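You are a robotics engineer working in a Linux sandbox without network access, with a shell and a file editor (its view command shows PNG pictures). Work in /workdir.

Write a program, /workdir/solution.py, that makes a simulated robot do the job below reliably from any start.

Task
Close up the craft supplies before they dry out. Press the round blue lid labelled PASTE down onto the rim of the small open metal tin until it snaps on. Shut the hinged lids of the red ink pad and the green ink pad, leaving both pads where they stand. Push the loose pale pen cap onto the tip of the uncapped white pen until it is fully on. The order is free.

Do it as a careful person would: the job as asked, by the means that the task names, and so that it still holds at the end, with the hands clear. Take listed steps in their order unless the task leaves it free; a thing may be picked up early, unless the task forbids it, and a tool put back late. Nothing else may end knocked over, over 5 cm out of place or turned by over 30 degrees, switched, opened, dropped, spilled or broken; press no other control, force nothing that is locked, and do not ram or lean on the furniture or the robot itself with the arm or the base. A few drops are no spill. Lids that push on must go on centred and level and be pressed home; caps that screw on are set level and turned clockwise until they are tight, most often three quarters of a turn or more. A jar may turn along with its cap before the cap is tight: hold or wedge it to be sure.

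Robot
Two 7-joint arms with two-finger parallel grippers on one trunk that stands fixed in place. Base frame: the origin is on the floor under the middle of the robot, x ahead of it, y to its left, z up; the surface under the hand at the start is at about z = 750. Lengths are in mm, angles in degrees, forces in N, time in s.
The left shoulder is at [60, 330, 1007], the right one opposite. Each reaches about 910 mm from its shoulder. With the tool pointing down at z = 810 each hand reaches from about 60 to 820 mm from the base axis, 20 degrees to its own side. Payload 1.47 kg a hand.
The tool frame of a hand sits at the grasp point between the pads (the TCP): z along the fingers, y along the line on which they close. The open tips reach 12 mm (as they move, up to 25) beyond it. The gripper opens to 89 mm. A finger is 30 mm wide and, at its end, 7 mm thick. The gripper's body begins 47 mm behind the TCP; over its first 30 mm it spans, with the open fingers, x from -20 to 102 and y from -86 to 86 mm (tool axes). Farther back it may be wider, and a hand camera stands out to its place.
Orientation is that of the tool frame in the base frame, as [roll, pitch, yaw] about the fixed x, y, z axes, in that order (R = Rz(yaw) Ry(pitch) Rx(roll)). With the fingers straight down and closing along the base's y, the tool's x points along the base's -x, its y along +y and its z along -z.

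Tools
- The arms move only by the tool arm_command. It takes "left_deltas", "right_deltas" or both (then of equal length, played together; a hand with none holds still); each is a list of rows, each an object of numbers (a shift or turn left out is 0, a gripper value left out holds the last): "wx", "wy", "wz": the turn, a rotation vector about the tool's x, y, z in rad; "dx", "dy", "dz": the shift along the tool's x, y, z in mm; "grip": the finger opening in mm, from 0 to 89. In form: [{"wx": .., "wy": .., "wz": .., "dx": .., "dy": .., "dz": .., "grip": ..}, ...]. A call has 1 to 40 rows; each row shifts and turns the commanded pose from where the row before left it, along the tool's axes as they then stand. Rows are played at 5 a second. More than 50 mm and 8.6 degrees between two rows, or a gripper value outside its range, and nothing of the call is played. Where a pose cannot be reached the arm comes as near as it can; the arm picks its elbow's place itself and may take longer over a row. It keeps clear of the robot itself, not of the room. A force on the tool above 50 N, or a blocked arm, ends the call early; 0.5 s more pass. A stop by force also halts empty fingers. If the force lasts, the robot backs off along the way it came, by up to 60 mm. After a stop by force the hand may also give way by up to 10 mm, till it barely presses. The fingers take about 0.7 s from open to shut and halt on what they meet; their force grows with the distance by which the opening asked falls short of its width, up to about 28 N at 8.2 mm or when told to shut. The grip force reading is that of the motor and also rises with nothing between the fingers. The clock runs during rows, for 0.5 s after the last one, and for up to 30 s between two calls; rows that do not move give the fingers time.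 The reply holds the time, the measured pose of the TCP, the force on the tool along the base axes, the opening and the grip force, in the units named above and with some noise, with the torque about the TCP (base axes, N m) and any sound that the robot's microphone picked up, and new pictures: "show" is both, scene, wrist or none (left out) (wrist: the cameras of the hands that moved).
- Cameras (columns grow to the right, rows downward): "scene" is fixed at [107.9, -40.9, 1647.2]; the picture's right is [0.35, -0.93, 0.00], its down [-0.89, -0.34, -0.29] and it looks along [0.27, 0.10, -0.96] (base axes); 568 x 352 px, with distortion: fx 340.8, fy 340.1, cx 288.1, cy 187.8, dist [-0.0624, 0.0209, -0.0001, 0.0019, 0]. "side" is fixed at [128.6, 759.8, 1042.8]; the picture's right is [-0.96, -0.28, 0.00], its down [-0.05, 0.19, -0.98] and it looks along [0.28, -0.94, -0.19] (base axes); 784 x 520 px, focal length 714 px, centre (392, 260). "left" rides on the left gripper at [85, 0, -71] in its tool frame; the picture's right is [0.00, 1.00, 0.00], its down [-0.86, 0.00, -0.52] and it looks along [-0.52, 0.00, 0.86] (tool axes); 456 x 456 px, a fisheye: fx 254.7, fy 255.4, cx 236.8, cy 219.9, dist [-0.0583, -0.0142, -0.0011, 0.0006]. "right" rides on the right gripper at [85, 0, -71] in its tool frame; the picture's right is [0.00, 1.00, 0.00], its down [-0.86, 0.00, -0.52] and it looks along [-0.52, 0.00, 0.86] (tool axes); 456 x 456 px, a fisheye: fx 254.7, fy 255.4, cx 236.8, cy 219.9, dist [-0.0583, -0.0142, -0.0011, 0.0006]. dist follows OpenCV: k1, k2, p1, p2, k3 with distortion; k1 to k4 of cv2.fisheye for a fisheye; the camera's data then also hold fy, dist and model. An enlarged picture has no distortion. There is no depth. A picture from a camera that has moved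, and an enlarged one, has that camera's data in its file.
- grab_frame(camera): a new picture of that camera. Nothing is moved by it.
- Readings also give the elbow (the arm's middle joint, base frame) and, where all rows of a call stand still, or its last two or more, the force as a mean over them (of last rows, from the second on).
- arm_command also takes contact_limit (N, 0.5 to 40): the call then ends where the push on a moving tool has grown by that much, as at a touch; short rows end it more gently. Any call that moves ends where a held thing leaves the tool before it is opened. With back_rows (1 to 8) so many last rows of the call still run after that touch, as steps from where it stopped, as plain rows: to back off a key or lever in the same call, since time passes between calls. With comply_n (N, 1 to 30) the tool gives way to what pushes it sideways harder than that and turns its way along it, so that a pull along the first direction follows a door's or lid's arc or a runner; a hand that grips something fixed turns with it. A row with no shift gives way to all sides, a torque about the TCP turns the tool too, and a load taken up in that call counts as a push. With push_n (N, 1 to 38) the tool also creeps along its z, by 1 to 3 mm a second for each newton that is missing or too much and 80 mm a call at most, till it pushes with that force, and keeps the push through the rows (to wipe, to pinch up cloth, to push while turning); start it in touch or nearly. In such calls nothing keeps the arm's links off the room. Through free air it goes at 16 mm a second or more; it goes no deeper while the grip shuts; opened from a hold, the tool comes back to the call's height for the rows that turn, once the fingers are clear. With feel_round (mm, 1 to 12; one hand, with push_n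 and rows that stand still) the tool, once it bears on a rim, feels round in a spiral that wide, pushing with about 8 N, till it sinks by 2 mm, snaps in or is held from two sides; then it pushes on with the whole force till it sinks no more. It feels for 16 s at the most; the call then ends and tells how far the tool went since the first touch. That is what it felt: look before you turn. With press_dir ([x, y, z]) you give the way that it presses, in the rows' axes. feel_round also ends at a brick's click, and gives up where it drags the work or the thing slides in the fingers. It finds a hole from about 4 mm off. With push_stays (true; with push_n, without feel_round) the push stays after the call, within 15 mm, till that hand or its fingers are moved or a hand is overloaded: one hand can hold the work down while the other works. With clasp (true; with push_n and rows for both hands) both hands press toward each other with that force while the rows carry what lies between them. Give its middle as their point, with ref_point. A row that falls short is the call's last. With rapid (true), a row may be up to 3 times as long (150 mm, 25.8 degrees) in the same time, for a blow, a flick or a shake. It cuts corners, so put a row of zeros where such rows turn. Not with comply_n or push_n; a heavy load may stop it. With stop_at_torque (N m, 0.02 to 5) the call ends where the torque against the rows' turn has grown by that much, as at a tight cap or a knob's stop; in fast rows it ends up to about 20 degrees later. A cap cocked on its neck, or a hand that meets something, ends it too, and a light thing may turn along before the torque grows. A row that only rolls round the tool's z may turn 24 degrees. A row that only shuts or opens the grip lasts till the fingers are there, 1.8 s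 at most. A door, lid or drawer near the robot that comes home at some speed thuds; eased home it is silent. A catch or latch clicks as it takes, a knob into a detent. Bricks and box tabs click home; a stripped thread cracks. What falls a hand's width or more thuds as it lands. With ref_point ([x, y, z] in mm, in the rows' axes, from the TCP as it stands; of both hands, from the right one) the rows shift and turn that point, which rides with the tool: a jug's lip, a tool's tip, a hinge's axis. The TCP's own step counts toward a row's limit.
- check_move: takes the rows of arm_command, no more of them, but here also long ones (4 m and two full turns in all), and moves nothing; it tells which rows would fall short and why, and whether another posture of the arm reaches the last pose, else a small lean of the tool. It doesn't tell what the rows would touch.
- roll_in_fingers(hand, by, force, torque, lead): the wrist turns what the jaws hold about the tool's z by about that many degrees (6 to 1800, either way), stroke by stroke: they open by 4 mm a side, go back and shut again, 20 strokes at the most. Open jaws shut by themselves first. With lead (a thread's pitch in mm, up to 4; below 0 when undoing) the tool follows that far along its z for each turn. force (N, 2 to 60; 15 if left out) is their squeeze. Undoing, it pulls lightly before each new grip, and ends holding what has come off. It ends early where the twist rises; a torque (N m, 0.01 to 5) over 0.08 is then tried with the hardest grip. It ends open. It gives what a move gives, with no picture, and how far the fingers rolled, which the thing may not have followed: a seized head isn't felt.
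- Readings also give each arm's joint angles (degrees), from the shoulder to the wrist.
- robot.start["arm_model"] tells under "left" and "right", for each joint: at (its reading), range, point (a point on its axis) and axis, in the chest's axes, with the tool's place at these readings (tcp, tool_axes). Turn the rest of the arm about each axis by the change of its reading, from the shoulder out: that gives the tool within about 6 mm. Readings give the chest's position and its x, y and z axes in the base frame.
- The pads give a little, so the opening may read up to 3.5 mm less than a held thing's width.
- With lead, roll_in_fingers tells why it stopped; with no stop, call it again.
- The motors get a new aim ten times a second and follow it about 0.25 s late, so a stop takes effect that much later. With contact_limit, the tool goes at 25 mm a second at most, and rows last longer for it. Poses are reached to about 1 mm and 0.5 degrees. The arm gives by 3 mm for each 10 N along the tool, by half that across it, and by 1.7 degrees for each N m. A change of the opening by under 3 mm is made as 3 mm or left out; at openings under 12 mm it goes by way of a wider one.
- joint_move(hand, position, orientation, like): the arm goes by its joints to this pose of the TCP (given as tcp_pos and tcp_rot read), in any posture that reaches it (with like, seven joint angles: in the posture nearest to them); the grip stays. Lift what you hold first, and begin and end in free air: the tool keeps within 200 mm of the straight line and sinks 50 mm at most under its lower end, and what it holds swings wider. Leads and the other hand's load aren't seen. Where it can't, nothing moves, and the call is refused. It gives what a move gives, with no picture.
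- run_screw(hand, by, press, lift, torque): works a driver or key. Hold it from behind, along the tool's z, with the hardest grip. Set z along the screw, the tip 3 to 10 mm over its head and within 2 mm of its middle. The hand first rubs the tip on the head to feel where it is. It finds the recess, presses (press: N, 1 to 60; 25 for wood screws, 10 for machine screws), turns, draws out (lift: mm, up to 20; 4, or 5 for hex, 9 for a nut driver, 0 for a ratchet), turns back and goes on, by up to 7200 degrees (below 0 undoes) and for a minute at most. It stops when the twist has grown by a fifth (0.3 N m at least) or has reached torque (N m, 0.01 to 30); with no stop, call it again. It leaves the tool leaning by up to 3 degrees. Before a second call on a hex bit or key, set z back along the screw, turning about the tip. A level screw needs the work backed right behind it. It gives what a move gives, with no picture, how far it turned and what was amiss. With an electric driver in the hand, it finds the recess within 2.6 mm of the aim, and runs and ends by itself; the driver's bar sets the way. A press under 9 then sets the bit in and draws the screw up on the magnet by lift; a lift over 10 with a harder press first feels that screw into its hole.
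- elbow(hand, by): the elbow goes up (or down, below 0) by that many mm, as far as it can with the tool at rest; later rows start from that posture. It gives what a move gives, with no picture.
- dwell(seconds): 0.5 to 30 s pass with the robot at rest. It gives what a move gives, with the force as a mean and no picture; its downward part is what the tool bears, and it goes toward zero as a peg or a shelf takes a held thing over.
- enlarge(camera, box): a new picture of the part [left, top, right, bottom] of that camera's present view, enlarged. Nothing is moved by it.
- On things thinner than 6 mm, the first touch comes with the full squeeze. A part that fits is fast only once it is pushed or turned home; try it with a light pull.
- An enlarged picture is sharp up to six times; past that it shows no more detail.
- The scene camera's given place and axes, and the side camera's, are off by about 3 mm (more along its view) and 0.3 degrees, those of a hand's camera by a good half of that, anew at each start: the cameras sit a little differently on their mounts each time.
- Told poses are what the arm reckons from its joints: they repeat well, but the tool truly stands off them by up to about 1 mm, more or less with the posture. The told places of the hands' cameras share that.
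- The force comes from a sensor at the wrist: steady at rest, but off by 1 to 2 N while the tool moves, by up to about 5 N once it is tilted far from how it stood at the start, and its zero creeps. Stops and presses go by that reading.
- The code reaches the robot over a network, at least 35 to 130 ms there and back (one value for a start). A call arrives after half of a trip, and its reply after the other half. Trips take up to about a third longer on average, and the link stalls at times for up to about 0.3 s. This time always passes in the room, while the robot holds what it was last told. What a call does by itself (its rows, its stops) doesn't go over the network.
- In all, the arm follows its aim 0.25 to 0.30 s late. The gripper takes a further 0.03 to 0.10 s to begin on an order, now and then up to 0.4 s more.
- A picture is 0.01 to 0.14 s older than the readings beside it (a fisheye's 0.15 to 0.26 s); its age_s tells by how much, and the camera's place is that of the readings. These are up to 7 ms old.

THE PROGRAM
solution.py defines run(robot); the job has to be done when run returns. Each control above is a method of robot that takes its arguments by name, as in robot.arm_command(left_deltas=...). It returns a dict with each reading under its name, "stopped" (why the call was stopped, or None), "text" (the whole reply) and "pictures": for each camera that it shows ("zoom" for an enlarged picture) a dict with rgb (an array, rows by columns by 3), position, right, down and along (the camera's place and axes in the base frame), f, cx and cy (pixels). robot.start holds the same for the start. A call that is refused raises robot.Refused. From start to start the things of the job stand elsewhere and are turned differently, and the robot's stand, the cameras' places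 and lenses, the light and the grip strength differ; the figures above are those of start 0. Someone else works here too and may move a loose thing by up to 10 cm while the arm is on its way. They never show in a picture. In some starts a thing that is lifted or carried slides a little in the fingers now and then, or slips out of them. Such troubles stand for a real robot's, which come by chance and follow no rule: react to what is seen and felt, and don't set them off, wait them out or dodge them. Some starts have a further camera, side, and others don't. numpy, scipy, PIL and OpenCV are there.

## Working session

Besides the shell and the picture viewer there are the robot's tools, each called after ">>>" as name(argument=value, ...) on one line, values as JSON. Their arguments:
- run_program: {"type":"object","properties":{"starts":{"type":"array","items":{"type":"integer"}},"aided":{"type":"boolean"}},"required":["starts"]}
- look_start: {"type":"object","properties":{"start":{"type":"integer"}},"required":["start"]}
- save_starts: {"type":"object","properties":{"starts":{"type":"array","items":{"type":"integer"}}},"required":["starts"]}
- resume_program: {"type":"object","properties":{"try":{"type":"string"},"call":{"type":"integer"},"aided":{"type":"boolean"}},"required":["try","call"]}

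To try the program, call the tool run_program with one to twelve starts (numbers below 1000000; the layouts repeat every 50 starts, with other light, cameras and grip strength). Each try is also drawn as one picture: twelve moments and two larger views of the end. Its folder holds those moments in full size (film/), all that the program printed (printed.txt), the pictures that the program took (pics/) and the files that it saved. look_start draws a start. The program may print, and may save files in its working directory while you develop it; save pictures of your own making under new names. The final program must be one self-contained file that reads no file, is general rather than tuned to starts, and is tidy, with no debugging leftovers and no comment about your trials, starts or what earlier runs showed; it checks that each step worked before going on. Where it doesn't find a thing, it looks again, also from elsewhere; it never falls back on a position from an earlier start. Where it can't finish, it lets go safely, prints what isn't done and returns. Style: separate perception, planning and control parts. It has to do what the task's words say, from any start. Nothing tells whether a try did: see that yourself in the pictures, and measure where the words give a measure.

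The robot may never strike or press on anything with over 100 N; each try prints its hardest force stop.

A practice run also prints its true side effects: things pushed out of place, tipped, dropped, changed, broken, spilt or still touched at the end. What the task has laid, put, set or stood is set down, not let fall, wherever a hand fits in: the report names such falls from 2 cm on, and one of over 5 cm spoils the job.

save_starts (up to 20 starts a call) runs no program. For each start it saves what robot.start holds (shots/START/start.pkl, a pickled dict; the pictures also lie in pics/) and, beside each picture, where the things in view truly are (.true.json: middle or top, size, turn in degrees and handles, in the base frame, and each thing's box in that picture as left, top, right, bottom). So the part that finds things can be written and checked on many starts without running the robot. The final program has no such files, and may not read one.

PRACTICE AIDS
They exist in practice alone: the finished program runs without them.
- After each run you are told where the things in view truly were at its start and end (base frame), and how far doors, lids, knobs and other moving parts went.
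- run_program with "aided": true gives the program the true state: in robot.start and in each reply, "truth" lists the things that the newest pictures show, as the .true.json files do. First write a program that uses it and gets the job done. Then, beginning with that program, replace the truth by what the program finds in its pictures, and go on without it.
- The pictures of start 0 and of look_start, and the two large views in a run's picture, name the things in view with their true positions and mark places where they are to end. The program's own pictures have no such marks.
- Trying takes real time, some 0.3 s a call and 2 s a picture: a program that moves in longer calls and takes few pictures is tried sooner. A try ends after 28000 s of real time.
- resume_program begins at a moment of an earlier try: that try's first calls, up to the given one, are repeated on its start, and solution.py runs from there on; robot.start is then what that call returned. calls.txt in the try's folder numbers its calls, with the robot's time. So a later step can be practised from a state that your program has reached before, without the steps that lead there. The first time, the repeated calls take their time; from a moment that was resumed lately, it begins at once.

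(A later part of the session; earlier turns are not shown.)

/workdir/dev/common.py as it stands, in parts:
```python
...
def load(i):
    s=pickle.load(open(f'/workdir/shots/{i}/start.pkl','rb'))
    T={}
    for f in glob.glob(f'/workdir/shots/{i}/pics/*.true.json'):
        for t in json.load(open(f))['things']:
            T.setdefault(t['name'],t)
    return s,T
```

View /tmp/scenes0.png

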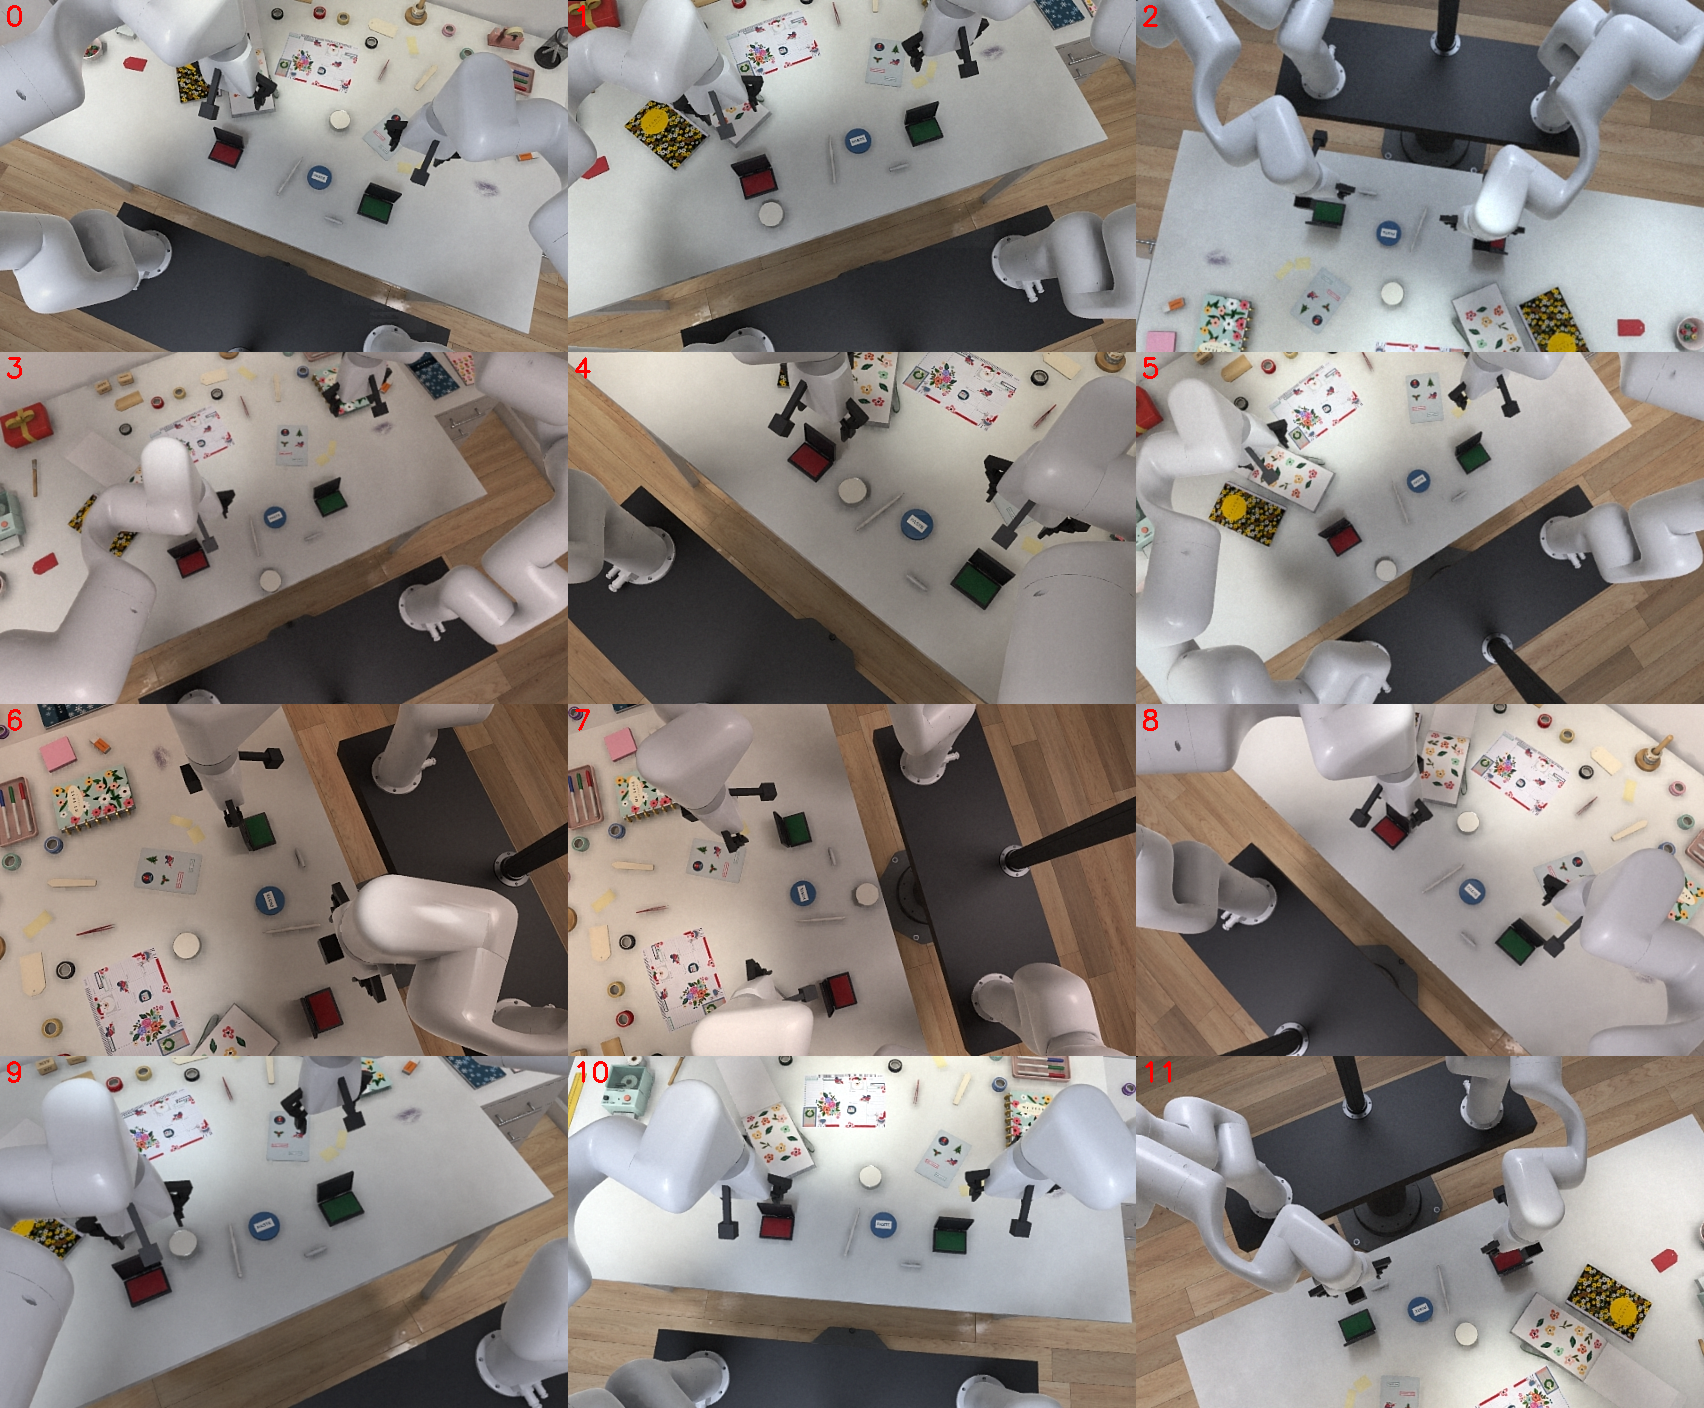

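```bash
cd /workdir; cat > dev/lib0.py <<'EOF'
import numpy as np, cv2, pickle
from scipy.spatial.transform import Rotation as Rot

def unit(v):
    v=np.asarray(v,float); return v/np.linalg.norm(v)
def down(yaw=0,pitch=0):
    """tool down; yaw turns about base z; pitch about tool y"""
    return Rot.from_euler('z',yaw,degrees=True).as_matrix()@np.diag([-1.,1,-1])@Rot.from_euler('y',pitch,degrees=True).as_matrix()
class Bot:
    def __init__(s,robot):
        s.r=robot; s.last=robot.start; s.truth={}; s.note(robot.start); s.n=0
    def note(s,rep):
        if 'left_tcp_pos' in rep: s.last=rep
        for t in rep.get('truth',[]) or []:
            if isinstance(t,dict): s.truth[t['name']]=t
        return rep
    def pose(s,h):
        return np.array(s.last[h+'_tcp_pos'],float),Rot.from_euler('xyz',s.last[h+'_tcp_rot'],degrees=True).as_matrix()
    def rows(s,h,way,step=40,turn=8,grip=None):
        p,R=s.pose(h); rows=[]
        for q,Q in way:
            q=np.array(q,float); Q=R if Q is None else Q
            w=Rot.from_matrix(R.T@Q).as_rotvec()
            n=int(max(1,np.ceil(np.linalg.norm(q-p)/step),np.ceil(np.degrees(np.linalg.norm(w))/turn)))
            d=(q-p)/n; dR=Rot.from_rotvec(w/n).as_matrix()
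            for i in range(n):
                l=R.T@d
                rows.append(dict(dx=float(l[0]),dy=float(l[1]),dz=float(l[2]),wx=float(w[0]/n),wy=float(w[1]/n),wz=float(w[2]/n)))
                R=R@dR
            p=q;R=Q
        if grip is not None: rows[0]['grip']=grip
        return rows
    def go(s,h,*way,step=40,turn=8,grip=None,still=0,**kw):
        rows=s.rows(h,way,step,turn,grip)+[{'dx':0}]*still
        while rows:
            rep=s.note(s.r.arm_command(**{h+'_deltas':rows[:40]},**kw)); rows=rows[40:]
            if rep['stopped']: break
        s.say(h,rep,'go->%s'%np.round(way[-1][0],1))
        return rep
    def grip(s,h,w,**kw):
        rep=s.note(s.r.arm_command(**{h+'_deltas':[{'grip':w}]},**kw)); s.say(h,rep,'grip %s'%w); return rep
    def say(s,h,rep,tag=''):
        extra=[l for l in rep['text'].split('\n') if not l.startswith(('left_','right_','chest','clock','truth'))]
        print('%.1f'%rep['clock'],h,tag,rep[h+'_tcp_pos'],rep[h+'_tcp_rot'],'F',rep[h+'_force'],'w',rep[h+'_grip_width'],rep[h+'_grip_force'],rep['stopped'] or '',' | '.join(extra)[:400])
    def save(s,name,pic):
        pickle.dump((pic,{k:v for k,v in s.last.items() if k!='pictures'}),open(name+'.pkl','wb'))
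    def frame(s,cam):
        return s.note(s.r.grab_frame(camera=cam))['pictures'][cam]
    def zoom(s,cam,box):
        return s.note(s.r.enlarge(camera=cam,box=[int(round(b)) for b in box]))['pictures']['zoom']
def project(pic,P):
    P=np.asarray(P,float)-pic['position']
    x,y,z=P@pic['right'],P@pic['down'],P@pic['along']
    m=pic.get('model')
    if m=='fisheye':
        r=np.hypot(x,y)+1e-9; t=np.arctan2(r,z); k=pic['dist']
        s=t*(1+k[0]*t**2+k[1]*t**4+k[2]*t**6+k[3]*t**8)/r; u,v=x*s,y*s
    else:
        u,v=x/z,y/z
        if m=='radial':
            k1,k2,p1,p2,k3=pic['dist']; r2=u*u+v*v; g=1+k1*r2+k2*r2**2+k3*r2**3
            u,v=u*g+2*p1*u*v+p2*(r2+2*u*u),v*g+p1*(r2+2*v*v)+2*p2*u*v
    return np.stack([pic['cx']+pic['f']*u,pic['cy']+pic.get('fy',pic['f'])*v],-1)
def zoom_at(b,cam,pic,P,half):
    P=np.array(P,float); uv=project(pic,P); r=pic['f']*half/np.linalg.norm(P-pic['position'])
    H,W=pic['rgb'].shape[:2]
    return b.zoom(cam,[max(0,uv[0]-r),max(0,uv[1]-r),min(W,uv[0]+r),min(H,uv[1]+r)])
EOF
cat > dev/e1.py <<'EOF'
def run(robot):
    print(type(robot.start['truth']), str(robot.start['truth'])[:300])
    b=Bot(robot)
    b.go('left',([420,300,1000],down(0)))
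    def look(h,tag,P,half,cam_at,yaw=0,pitch=0):
        R=down(yaw,pitch); p=np.array(cam_at)-R@np.array([85,0,-71.])
        b.go(h,(p,R),still=1)
        pic=b.frame(h); b.save(tag+'_w',pic)
        z=zoom_at(b,h,pic,P,half); b.save(tag,z)
        print(tag,{k:(v if k!='rgb' else v.shape) for k,v in z.items()})
    look('right','cap',[321,-95,755],35,[300,-95,920])
    look('right','cap_side',[321,-95,755],35,[321,-215,890],yaw=90,pitch=10)
    look('right','pen',[396,58,755],80,[370,58,930])
    look('right','lid',[420,-20,755],50,[330,-20,900])
    look('right','tin',[602,-17,761],50,[500,-17,900])
    look('right','pad',[400,-190,775],65,[290,-190,920])
    print(b.last['text'])
    r=robot.grab_frame(camera='scene'); print(list(r), r['text'][:500])
    z=zoom_at(b,'scene',r['pictures']['scene'],[420,0,750],250); b.save('scene',z)
    print({k:(v if k!='rgb' else v.shape) for k,v in z.items()})
EOF
cat dev/lib0.py dev/e1.py > solution.py
```

```text
(no output)
```

>>> run_program(starts=[0], aided=true)

```text
start 0: the program ran to its end; ended at 16 s after 21 calls; force stops 0; side effects: none; picture: runs/003_start0/film.png
truly, at the start (base frame, mm): paste tin middle [602.0, -17.0, 761.0], turned -147.0 degrees; lid of the red ink pad middle [429.0, 250.0, 789.0], turned to 95.0 degrees (shut 0.0, open 125.0); lid of the green ink pad middle [428.0, -190.0, 789.0], turned to 95.0 degrees (shut 0.0, open 125.0); white pen middle [396.0, 58.0, 754.0], turned -102.0 degrees; green ink pad middle [390.0, -190.0, 756.0], turned -90.0 degrees; scrap of backing paper middle [535.0, -235.0, 751.0], its own corners [[515.0, -219.0, 752.0], [523.0, -258.0, 752.0], [555.0, -251.0, 751.0], [546.0, -212.0, 751.0]], 100% lying open; buy gifts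 sticker middle [567.0, -163.0, 753.0], its own corners [[566.0, -150.0, 753.0], [555.0, -179.0, 753.0], [568.0, -175.0, 753.0], [580.0, -146.0, 753.0]], 100% lying open; scrap of backing paper middle [560.0, -280.0, 751.0], its own corners [[544.0, -255.0, 752.0], [531.0, -273.0, 752.0], [576.0, -305.0, 753.0], [589.0, -287.0, 753.0]], 100% lying open; robin sticker middle [615.0, -191.0, 753.0], its own corners [[603.0, -181.0, 753.0], [604.0, -208.0, 753.0], [624.0, -205.0, 753.0], [625.0, -177.0, 753.0]], 100% lying open; bake cookies sticker middle [604.0, -139.0, 753.0], its own corners [[604.0, -124.0, 753.0], [590.0, -159.0, 753.0], [604.0, -153.0, 753.0], [618.0, -118.0, 753.0]], 100% lying open; sticker palette board middle [624.0, -171.0, 751.0], turned -117.0 degrees; holly sticker middle [636.0, -150.0, 753.0], its own corners [[627.0, -143.0, 753.0], [631.0, -166.0, 753.0], [640.0, -165.0, 753.0], [646.0, -137.0, 753.0]], 100% lying open; white pen cap middle [321.0, -95.0, 755.0], turned -180.0 degrees; paste tin lid middle [420.0, -20.0, 754.0], turned -90.0 degrees; fir tree sticker middle [653.0, -211.0, 753.0], its own corners [[640.0, -197.0, 753.0], [639.0, -216.0, 753.0], [666.0, -223.0, 753.0], [666.0, -206.0, 753.0]], 100% lying open; red ink pad middle [390.0, 250.0, 756.0], turned -90.0 degrees
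truly, at the end (base frame, mm): paste tin middle [602.0, -17.0, 761.0], turned -147.0 degrees; lid of the red ink pad middle [429.0, 250.0, 789.0], turned to 95.0 degrees (shut 0.0, open 125.0); lid of the green ink pad middle [428.0, -190.0, 789.0], turned to 95.0 degrees (shut 0.0, open 125.0); white pen middle [396.0, 58.0, 754.0], turned -102.0 degrees; green ink pad middle [390.0, -190.0, 756.0], turned -90.0 degrees; white pen cap middle [321.0, -95.0, 755.0], turned -180.0 degrees; scrap of backing paper middle [535.0, -235.0, 751.0], its own corners [[515.0, -219.0, 752.0], [523.0, -258.0, 752.0], [555.0, -251.0, 751.0], [546.0, -212.0, 751.0]], 100% lying open; paste tin lid middle [420.0, -20.0, 754.0], turned -90.0 degrees; buy gifts sticker middle [567.0, -163.0, 753.0], its own corners [[566.0, -150.0, 753.0], [555.0, -179.0, 753.0], [568.0, -175.0, 753.0], [580.0, -146.0, 753.0]], 100% lying open; scrap of backing paper middle [560.0, -280.0, 751.0], its own corners [[544.0, -255.0, 752.0], [531.0, -273.0, 752.0], [576.0, -305.0, 753.0], [589.0, -287.0, 753.0]], 100% lying open; red ink pad middle [390.0, 250.0, 756.0], turned -90.0 degrees; bake cookies sticker middle [604.0, -139.0, 753.0], its own corners [[604.0, -124.0, 753.0], [590.0, -159.0, 753.0], [604.0, -153.0, 753.0], [618.0, -118.0, 753.0]], 100% lying open; robin sticker middle [615.0, -191.0, 753.0], its own corners [[603.0, -181.0, 753.0], [604.0, -208.0, 753.0], [624.0, -205.0, 753.0], [625.0, -177.0, 753.0]], 100% lying open; sticker palette board middle [624.0, -171.0, 751.0], turned -117.0 degrees; orange flower sticker middle [577.0, 294.0, 771.0], its own corners [[564.0, 302.0, 771.0], [562.0, 289.0, 771.0], [588.0, 285.0, 771.0], [586.0, 304.0, 771.0]], 100% lying open; holly sticker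 middle [636.0, -150.0, 753.0], its own corners [[627.0, -143.0, 753.0], [631.0, -166.0, 753.0], [640.0, -165.0, 753.0], [646.0, -137.0, 753.0]], 100% lying open
truly, parts that move: lid of the red ink pad turns from 0 (shut) to 125 (open) degrees: 95 at the start, 95 to 95 on the way, 95 at the end; lid of the green ink pad turns from 0 (shut) to 125 (open) degrees: 95 at the start, 95 to 95 on the way, 95 at the end
43, 0.5192]), 'along': array([ 0.5192, -0.0016, -0.8546]), 'f': 288.3, 'cx': 223.0, 'cy': 432.2, 'age_s': 0.213, 'rgb': (456, 456, 3)}
11.4 right go->[415. -20. 829.] [414.6, -20.3, 828.1] [-179.9, 0.1, -179.8] F [0.6, 0.1, -0.1] w 88.9 0.0  right joints allow a turn about the tool's z of: [300.0, -80.0]
lid {'position': array([329.1, -21.2, 898.8]), 'right': array([-0.0034,  1.    , -0.0026]), 'down': array([0.8545, 0.0043, 0.5194]), 'along': array([ 5.194e-01, -5.000e-04, -8.545e-01]), 'f': 722.3, 'cx': 222.3, 'cy': 212.8, 'age_s': 0.214, 'rgb': (456, 456, 3)}
13.4 right go->[585. -17. 829.] [585.9, -18.2, 829.1] [179.7, -0.1, 179.8] F [0.7, -0.4, 0.0] w 88.9 0.1  right joints allow a turn about the tool's z of: [300.0, -60.0]
tin {'position': array([500.1, -18.7, 900. ]), 'right': array([0.0031, 1.    , 0.0051]), 'down': array([ 0.8561, -0.0054,  0.5167]), 'along': array([ 0.5168,  0.0028, -0.8561]), 'f': 711.2, 'cx': 220.4, 'cy': 153.1, 'age_s': 0.189, 'rgb': (456, 456, 3)}
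15.7 right go->[ 375. -190.  849.] [374.4, -189.4, 848.8] [-179.9, 0.1, 179.8] F [0.1, -0.1, 0.1] w 88.9 0.1  right joints allow a turn about the tool's z of: [320.0, -70.0]
pad {'position': array([ 289. , -189.7,  919.5]), 'right': array([ 0.0037,  1.    , -0.0033]), 'down': array([ 0.8549, -0.0014,  0.5187]), 'along': array([ 0.5187, -0.0048, -0.8549]), 'f': 549.8, 'cx': 225.7, 'cy': 151.2, 'age_s': 0.186, 'rgb': (456, 456, 3)}
clock: 15.7
left_tcp_pos: [419.8, 300.2, 999.9]
left_tcp_rot: [-180.0, 0.0, -180.0]
left_force: [-0.1, 0.0, 0.0]
left_wrist_torque: [0.01, -0.01, 0.01]
left_grip_width: 88.9
left_grip_force: 0.0
left_joint angles: [32.4, -24.5, -23.9, 133.1, -10.3, 69.8, -165.9]
left_elbow: [6.1, 389.8, 1293.1]
right_tcp_pos: [374.4, -189.4, 848.8]
right_tcp_rot: [-179.9, 0.1, 179.8]
right_force: [0.1, -0.1, 0.1]
right_wrist_torque: [0.01, 0.02, 0.0]
right_grip_width: 88.9
right_grip_force: 0.1
right_joint angles: [109.3, -75.4, -75.6, 145.4, -70.1, 86.1, -103.9]
right_elbow: [200.9, -578.2, 1093.0]
right joints allow a turn about the tool's z of: [320.0, -70.0]
chest position: [0.1, -0.2, 1007.0]
chest axes: [[1.0, -0.0001, 0.0], [0.0001, 1.0, 0.0], [0.0, 0.0, 1.0]]
['stopped', 'text', 'taken', 'truth', 'pictures'] taken
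{'position': array([ 107.9,  -40.9, 1647.2]), 'right': array([ 0.355 , -0.9349,  0.    ]), 'down': array([-0.8942, -0.3395, -0.2917]), 'along': array([ 0.2727,  0.1036, -0.9565]), 'f': 660.4, 'cx': 232.2, 'cy': 197.7, 'age_s': 0.028, 'rgb': (351, 568, 3)}
```

```bash
cd /workdir; ls runs/003_start0 runs/003_start0/pics; cut -c1-260 runs/003_start0/printed.txt | head -14; cat > dev/mont.py <<'EOF'
import sys,cv2,numpy as np,pickle
def mont(files,out,cols=3,size=456,label=True):
    ims=[]
    for f in files:
        if isinstance(f,str):
            im=cv2.imread(f) if f.endswith('png') else pickle.load(open(f,'rb'))[0]['rgb'][:,:,::-1]
        else: im=f
        k=size/max(im.shape[:2]); im=cv2.resize(im,None,fx=k,fy=k,interpolation=cv2.INTER_AREA if k<1 else cv2.INTER_CUBIC)
        c=np.zeros((size,size,3),np.uint8); c[:im.shape[0],:im.shape[1]]=im[:size,:size]
        if label and isinstance(f,str): cv2.putText(c,'/'.join(f.split('/')[-2:])[:-4],(4,14),0,0.45,(0,0,255),1)
        ims.append(c)
    while len(ims)%cols: ims.append(np.zeros_like(ims[0]))
    cv2.imwrite(out,np.vstack([np.hstack(ims[i:i+cols]) for i in range(0,len(ims),cols)]))
if __name__=='__main__':
    mont(sys.argv[3:],'/tmp/m.png',int(sys.argv[1]),int(sys.argv[2]))
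EOF
cd runs/003_start0; python3 ../../dev/mont.py 3 456 $(find . -name cap.pkl) $(find . -name cap_side.pkl) $(find . -name pen.pkl) $(find . -name lid.pkl) $(find . -name tin.pkl) $(find . -name pad.pkl)
```

```text
runs/003_start0:
calls.txt
cap.pkl
cap_side.pkl
cap_side_w.pkl
cap_w.pkl
film
film.png
lid.pkl
lid_w.pkl
pad.pkl
pad_w.pkl
pen.pkl
pen_w.pkl
pics
printed.txt
scene.pkl
solution.py
tin.pkl
tin_w.pkl

runs/003_start0/pics:
000_left.json
000_left.png
000_right.json
000_right.png
000_scene.json
000_scene.png
000_side.json
000_side.png
003_right.json
003_right.png
004_zoom.json
004_zoom.png
007_right.json
007_right.png
008_zoom.json
008_zoom.png
010_right.json
010_right.png
011_zoom.json
011_zoom.png
013_right.json
013_right.png
014_zoom.json
014_zoom.png
017_right.json
017_right.png
018_zoom.json
018_zoom.png
020_right.json
020_right.png
021_zoom.json
021_zoom.png
022_scene.json
022_scene.png
023_zoom.json
023_zoom.png
<class 'list'> [{'name': 'paste tin', 'centre': [602.0, -17.0, 761.0], 'size': [60.0, 60.0, 22.0], 'yaw': -147.0, 'tilt': 0, 'foot_top_z': [750.0, 772.0]}, {'name': 'lid of the red ink pad', 'centre': [429.0, 250.0, 789.0], 'moves': 'turns', 'axis': [0.0, 1.0,
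1.4 left go->[ 420  300 1000] [419.4, 300.1, 999.7] [-179.9, 0.0, 179.9] F [-0.4, -0.1, -0.1] w 88.9 0.0  left joints allow a turn about the tool's z of: [10.0, -360.0]
3.2 right go->[385. -95. 849.] [385.1, -95.2, 849.1] [-179.9, 0.0, -180.0] F [0.5, -0.2, -0.1] w 88.9 0.0  right joints allow a turn about the tool's z of: [310.0, -70.0]
cap {'position': array([299.2, -96. , 920. ]), 'right': array([ 5.0e-04,  1.0e+00, -1.3e-03]), 'down': array([8.555e-01, 3.000e-04, 5.177e-01]), 'along': array([ 0.5177, -0.0014, -0.8555]), 'f': 824.5, 'cx': 220.8, 'cy': 622.7, 'age_s': 0.185, 'rgb': (456, 456
6.5 right go->[ 321.  -143.6  805.3] [320.9, -142.6, 804.6] [179.9, -9.9, -90.1] F [0.2, 0.0, 0.1] w 88.9 0.1  right joints allow a turn about the tool's z of: [360.0, 0.0]
cap_side {'position': array([ 320.4, -215.5,  889.4]), 'right': array([-1.0e+00,  1.8e-03, -2.0e-04]), 'down': array([0.0016, 0.9325, 0.3613]), 'along': array([ 9.000e-04,  3.614e-01, -9.325e-01]), 'f': 954.8, 'cx': 231.5, 'cy': -159.5, 'age_s': 0.187, 'rgb': 
9.9 right go->[455.  58. 859.] [454.2, 58.4, 860.0] [-179.8, 0.1, -179.9] F [0.4, -0.3, 0.0] w 88.9 0.1  right joints allow a turn about the tool's z of: [280.0, -80.0]
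pen {'position': array([368.7,  57.4, 930.7]), 'right': array([-0.0029,  1.    , -0.0036]), 'down': array([0.8546, 0.0043, 0.5192]), 'along': array([ 0.5192, -0.0016, -0.8546]), 'f': 288.3, 'cx': 223.0, 'cy': 432.2, 'age_s': 0.213, 'rgb': (456, 456, 3)}
11.4 right go->[415. -20. 829.] [414.6, -20.3, 828.1] [-179.9, 0.1, -179.8] F [0.6, 0.1, -0.1] w 88.9 0.0  right joints allow a turn about the tool's z of: [300.0, -80.0]
lid {'position': array([329.1, -21.2, 898.8]), 'right': array([-0.0034,  1.    , -0.0026]), 'down': array([0.8545, 0.0043, 0.5194]), 'along': array([ 5.194e-01, -5.000e-04, -8.545e-01]), 'f': 722.3, 'cx': 222.3, 'cy': 212.8, 'age_s': 0.214, 'rgb': (456, 456, 3
13.4 right go->[585. -17. 829.] [585.9, -18.2, 829.1] [179.7, -0.1, 179.8] F [0.7, -0.4, 0.0] w 88.9 0.1  right joints allow a turn about the tool's z of: [300.0, -60.0]
tin {'position': array([500.1, -18.7, 900. ]), 'right': array([0.0031, 1.    , 0.0051]), 'down': array([ 0.8561, -0.0054,  0.5167]), 'along': array([ 0.5168,  0.0028, -0.8561]), 'f': 711.2, 'cx': 220.4, 'cy': 153.1, 'age_s': 0.189, 'rgb': (456, 456, 3)}
15.7 right go->[ 375. -190.  849.] [374.4, -189.4, 848.8] [-179.9, 0.1, 179.8] F [0.1, -0.1, 0.1] w 88.9 0.1  right joints allow a turn about the tool's z of: [320.0, -70.0]
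pad {'position': array([ 289. , -189.7,  919.5]), 'right': array([ 0.0037,  1.    , -0.0033]), 'down': array([ 0.8549, -0.0014,  0.5187]), 'along': array([ 0.5187, -0.0048, -0.8549]), 'f': 549.8, 'cx': 225.7, 'cy': 151.2, 'age_s': 0.186, 'rgb': (456, 456, 3)}
```

View /tmp/m.png

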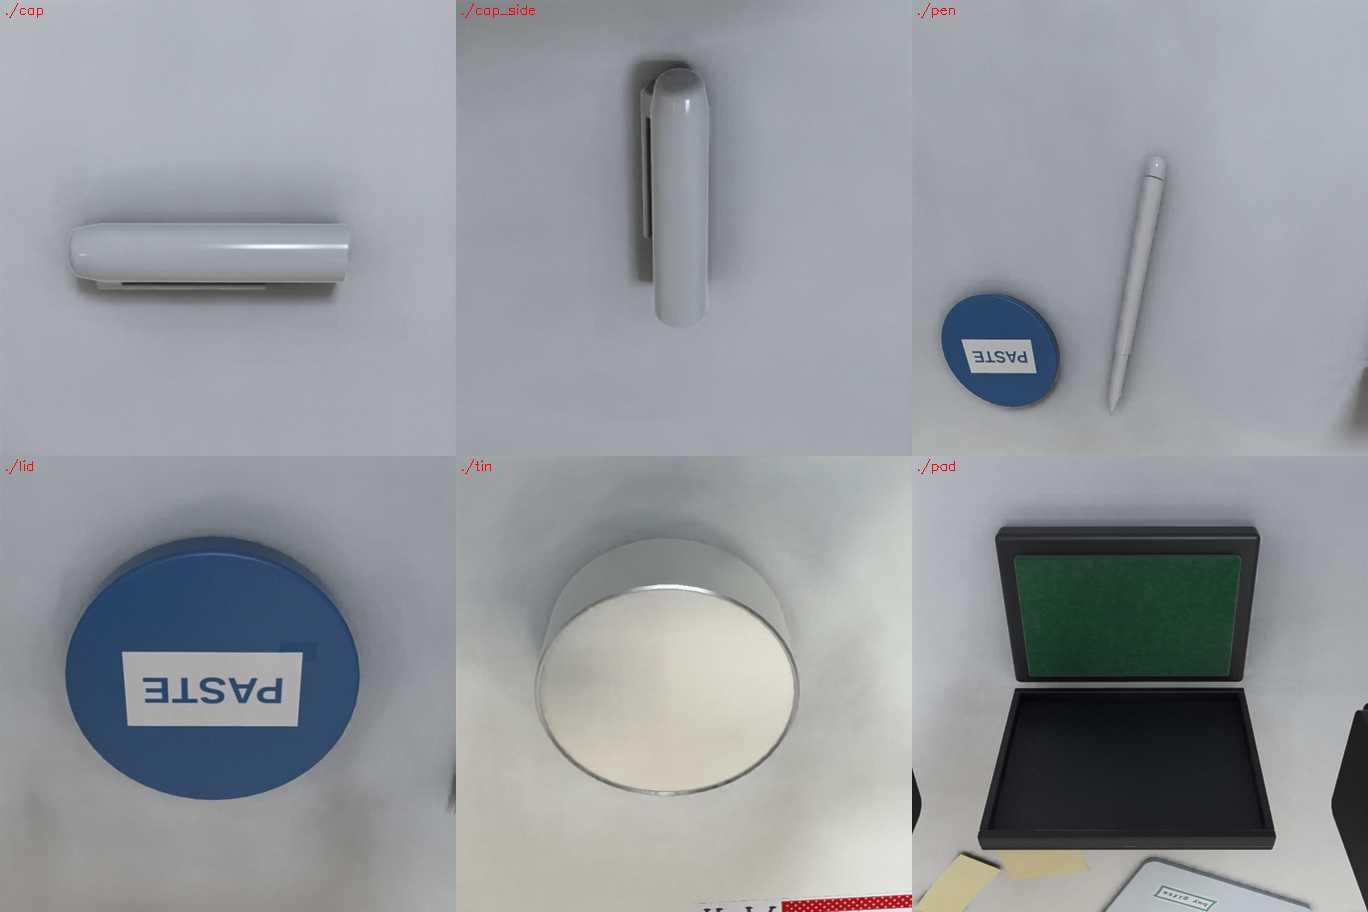

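```bash
cd /workdir; cat > dev/e2.py <<'EOF'
def run(robot):
    b=Bot(robot)
    def T(n):
        b.frame('scene'); print('   T',n,b.truth.get(n))
    b.go('left',([420,300,1000],down(0)))
    h='right'
    b.go(h,([320,-330,850],down(0)),([320,-330,790],down(0)))
    for w in [89,70,40,20,0]:
        b.grip(h,w)
        b.go(h,([320,-330,755],down(0)),step=3,contact_limit=3)
        r=b.note(robot.dwell(seconds=0.5)); b.say(h,r,'dwell')
        b.go(h,([320,-330,785],down(0)))
    b.save('closed',b.frame(h))
    b.go(h,([320,-330,880],down(0)))
    b.grip(h,30)
    # green pad: pivot 420,-190,759
    b.go(h,([465,-190,880],down(0)),([465,-190,830],down(0)))
    def corner(a,r=48,t=11):
        a=np.radians(a); return np.array([420,-190,759])+r*np.array([-np.cos(a),0,np.sin(a)])+t*np.array([np.sin(a),0,np.cos(a)])+[15,0,24]
    for a in [85,70,50,30,15]:
        b.go(h,(corner(a),down(0)),step=5,contact_limit=10)
        T('lid of the green ink pad'); print(b.truth['green ink pad'])
        p=b.frame('side'); b.save('pad%d'%a,zoom_at(b,'side',p,[410,-190,790],90))
    b.go(h,([385,-190,815],down(0)))
    T('lid of the green ink pad')
    b.go(h,([385,-190,780],down(0)),step=2,contact_limit=2)
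    for f in [5,10,20,30,38]:
        r=b.note(robot.arm_command(right_deltas=[{'dz':0}]*8,push_n=f)); b.say(h,r,'push %d'%f)
        T('lid of the green ink pad')
    b.go(h,([385,-190,860],down(0)))
    T('lid of the green ink pad')
    p=b.frame('side'); b.save('padend',zoom_at(b,'side',p,[410,-190,790],90))
    # lid
    b.grip(h,89)
    b.go(h,([420,-20,860],down(0)),([420,-20,770],down(0)))
    b.grip(h,0)
    b.go(h,([420,-20,830],down(0)))
    p=b.frame(h); b.save('lidheld',p)
    p=b.frame('side'); b.save('lidheld_s',zoom_at(b,'side',p,[420,-20,820],70))
    b.go(h,([602,-17,830],down(0)),([602,-17,800],down(0)))
    p=b.frame(h); b.save('lidover',p)
    b.go(h,([602,-17,775],down(0)),step=2,contact_limit=2)
    for f in [5,10,20,30,38]:
        r=b.note(robot.arm_command(right_deltas=[{'dz':0}]*8,push_n=f)); b.say(h,r,'push %d'%f)
        T('paste tin lid')
    b.grip(h,89)
    b.go(h,([602,-17,860],down(0)))
    T('paste tin lid');print(b.truth['paste tin'])
    p=b.frame('side'); b.save('lidend',zoom_at(b,'side',p,[602,-17,770],60))
EOF
cat dev/lib0.py dev/e2.py > solution.py; sed -i "s/'chest','clock','truth'))\]/'chest','clock','truth','right joints','left joints'))]/" dev/lib0.py;  cat dev/lib0.py dev/e2.py > solution.py
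```

```text
(no output)
```

>>> run_program(starts=[0], aided=true)

```text
start 0: the program ran to its end; ended at 88 s after 88 calls; force stops 0; side effects: none; picture: runs/004_start0/film.png
truly, at the start (base frame, mm): paste tin middle [602.0, -17.0, 761.0], turned -147.0 degrees; lid of the red ink pad middle [429.0, 250.0, 789.0], turned to 95.0 degrees (shut 0.0, open 125.0); lid of the green ink pad middle [428.0, -190.0, 789.0], turned to 95.0 degrees (shut 0.0, open 125.0); white pen middle [396.0, 58.0, 754.0], turned -102.0 degrees; green ink pad middle [390.0, -190.0, 756.0], turned -90.0 degrees; scrap of backing paper middle [535.0, -235.0, 751.0], its own corners [[515.0, -219.0, 752.0], [523.0, -258.0, 752.0], [555.0, -251.0, 751.0], [546.0, -212.0, 751.0]], 100% lying open; buy gifts sticker middle [567.0, -163.0, 753.0], its own corners [[566.0, -150.0, 753.0], [555.0, -179.0, 753.0], [568.0, -175.0, 753.0], [580.0, -146.0, 753.0]], 100% lying open; scrap of backing paper middle [560.0, -280.0, 751.0], its own corners [[544.0, -255.0, 752.0], [531.0, -273.0, 752.0], [576.0, -305.0, 753.0], [589.0, -287.0, 753.0]], 100% lying open; robin sticker middle [615.0, -191.0, 753.0], its own corners [[603.0, -181.0, 753.0], [604.0, -208.0, 753.0], [624.0, -205.0, 753.0], [625.0, -177.0, 753.0]], 100% lying open; bake cookies sticker middle [604.0, -139.0, 753.0], its own corners [[604.0, -124.0, 753.0], [590.0, -159.0, 753.0], [604.0, -153.0, 753.0], [618.0, -118.0, 753.0]], 100% lying open; sticker palette board middle [624.0, -171.0, 751.0], turned -117.0 degrees; holly sticker middle [636.0, -150.0, 753.0], its own corners [[627.0, -143.0, 753.0], [631.0, -166.0, 753.0], [640.0, -165.0, 753.0], [646.0, -137.0, 753.0]], 100% lying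 open; white pen cap middle [321.0, -95.0, 755.0], turned -180.0 degrees; paste tin lid middle [420.0, -20.0, 754.0], turned -90.0 degrees; fir tree sticker middle [653.0, -211.0, 753.0], its own corners [[640.0, -197.0, 753.0], [639.0, -216.0, 753.0], [666.0, -223.0, 753.0], [666.0, -206.0, 753.0]], 100% lying open; red ink pad middle [390.0, 250.0, 756.0], turned -90.0 degrees
truly, at the end (base frame, mm): paste tin middle [613.0, -29.0, 761.0], turned -145.0 degrees; lid of the red ink pad middle [429.0, 250.0, 789.0], turned to 95.0 degrees (shut 0.0, open 125.0); lid of the green ink pad middle [394.0, -187.0, 765.0], turned to -0.0 degrees (shut 0.0, open 125.0); white pen middle [396.0, 58.0, 754.0], turned -102.0 degrees; bake cookies sticker middle [604.0, -139.0, 753.0], its own corners [[604.0, -124.0, 753.0], [590.0, -159.0, 753.0], [604.0, -153.0, 753.0], [618.0, -118.0, 753.0]], 100% lying open; paste tin lid middle [453.0, 0.0, 754.0], turned -91.0 degrees; holly sticker middle [636.0, -150.0, 753.0], its own corners [[627.0, -143.0, 753.0], [631.0, -166.0, 753.0], [640.0, -165.0, 753.0], [646.0, -137.0, 753.0]], 100% lying open; buy gifts sticker middle [567.0, -163.0, 753.0], its own corners [[566.0, -150.0, 753.0], [555.0, -179.0, 753.0], [568.0, -175.0, 753.0], [580.0, -146.0, 753.0]], 100% lying open; sticker palette board middle [624.0, -171.0, 751.0], turned -117.0 degrees; wrap presents sticker middle [675.0, -170.0, 753.0], its own corners [[665.0, -158.0, 753.0], [663.0, -179.0, 753.0], [684.0, -181.0, 753.0], [686.0, -160.0, 753.0]], 100% lying open; robin sticker middle [615.0, -191.0, 753.0], its own corners [[603.0, -181.0, 753.0], [604.0, -208.0, 753.0], [624.0, -205.0, 753.0], [625.0, -177.0, 753.0]], 100% lying open; fir tree sticker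 middle [653.0, -211.0, 753.0], its own corners [[640.0, -197.0, 753.0], [639.0, -216.0, 753.0], [666.0, -223.0, 753.0], [666.0, -206.0, 753.0]], 100% lying open; week page middle [787.0, 55.0, 750.0], its own corners [[694.0, 107.0, 752.0], [703.0, -10.0, 750.0], [880.0, 4.0, 751.0], [872.0, 120.0, 751.0]], 100% lying open; green elastic of the sticker book middle [641.0, 202.0, 755.0], its own corners [[615.0, 192.0, 751.0], [619.0, 180.0, 751.0], [634.0, 188.0, 752.0], [678.0, 233.0, 759.0]], 61% lying open; scrap of backing paper middle [535.0, -235.0, 751.0], its own corners [[515.0, -219.0, 752.0], [523.0, -258.0, 752.0], [555.0, -251.0, 751.0], [546.0, -212.0, 751.0]], 100% lying open; sprung leg of the tweezers middle [816.0, -91.0, 755.0], turned to -0.0 degrees (shut 0.0, open 4.0)
truly, parts that move: lid of the red ink pad turns from 0 (shut) to 125 (open) degrees: 95 at the start, 95 to 95 on the way, 95 at the end; lid of the green ink pad turns from 0 (shut) to 125 (open) degrees: 95 at the start, -0 to 95 on the way, -0 at the end; sprung leg of the tweezers turns from 0 (shut) to 4 (open) degrees: -0 at the start, -0 to -0 on the way, -0 at the end
.0 right go->[602 -17 800] [530.6, -18.3, 829.4] [-179.8, -0.1, 180.0] F [0.0, -0.3, 0.2] w 0.0 21.4 stopped in row 4 (right hand): the held thing left the tool; the commanded pose is now the measured one stopped in row 4 (right hand): the held thing left the tool; the commanded pose is now the measured one
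72.8 right go->[602 -17 775] [577.3, -18.5, 796.7] [-179.8, 0.0, 180.0] F [0.5, -0.6, 1.9] w 0.0 20.9 stopped in row 31 (right hand): the force on the tool changed by as much as was asked; the commanded pose now lies on the row's line, as far along as the tool got stopped in row 31 (right hand): the force on the tool changed by as much as was asked; the commanded pose now lies on the row's line, as far along as the tool got
75.0 right push 5 [576.8, -18.4, 796.7] [-179.9, 0.2, -180.0] F [0.6, -0.5, 4.8] w 0.0 21.9  
   T paste tin lid {'name': 'paste tin lid', 'centre': [453.0, 0.0, 754.0], 'size': [69.0, 68.0, 9.0], 'yaw': -91.0, 'tilt': 0, 'foot_top_z': [750.0, 759.0]}
77.2 right push 10 [576.8, -18.4, 796.7] [-179.9, 0.2, -180.0] F [-2.3, -1.8, 10.1] w 0.0 22.5  
   T paste tin lid {'name': 'paste tin lid', 'centre': [453.0, 0.0, 754.0], 'size': [69.0, 68.0, 9.0], 'yaw': -91.0, 'tilt': 0, 'foot_top_z': [750.0, 759.0]}
79.5 right push 20 [578.8, -17.5, 796.4] [179.9, 0.5, -180.0] F [-4.3, -2.8, 20.0] w 0.0 22.1  
   T paste tin lid {'name': 'paste tin lid', 'centre': [453.0, 0.0, 754.0], 'size': [69.0, 68.0, 9.0], 'yaw': -91.0, 'tilt': 0, 'foot_top_z': [750.0, 759.0]}
81.8 right push 30 [583.7, -18.1, 796.5] [179.7, 1.1, 179.9] F [-0.2, -3.3, 28.2] w 0.0 21.4  
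   T paste tin lid {'name': 'paste tin lid', 'centre': [453.0, 0.0, 754.0], 'size': [69.0, 68.0, 9.0], 'yaw': -91.0, 'tilt': 0, 'foot_top_z': [750.0, 759.0]}
84.0 right push 38 [586.7, -18.2, 796.4] [179.6, 1.6, 179.8] F [0.1, -5.7, 37.0] w 0.0 22.3  
   T paste tin lid {'name': 'paste tin lid', 'centre': [453.0, 0.0, 754.0], 'size': [69.0, 68.0, 9.0], 'yaw': -91.0, 'tilt': 0, 'foot_top_z': [750.0, 759.0]}
86.5 right grip 89 [586.3, -17.9, 795.9] [179.7, 1.5, 179.8] F [0.3, -0.4, 0.2] w 88.5 0.1  
87.5 right go->[602 -17 860] [593.5, -17.7, 833.1] [-179.6, -1.6, -179.8] F [0.7, -0.3, -0.1] w 88.5 0.1  
   T paste tin lid {'name': 'paste tin lid', 'centre': [453.0, 0.0, 754.0], 'size': [69.0, 68.0, 9.0], 'yaw': -91.0, 'tilt': 0, 'foot_top_z': [750.0, 759.0]}
{'name': 'paste tin', 'centre': [613.0, -29.0, 761.0], 'size': [60.0, 60.0, 22.0], 'yaw': -145.0, 'tilt': 0, 'foot_top_z': [750.0, 772.0]}
```

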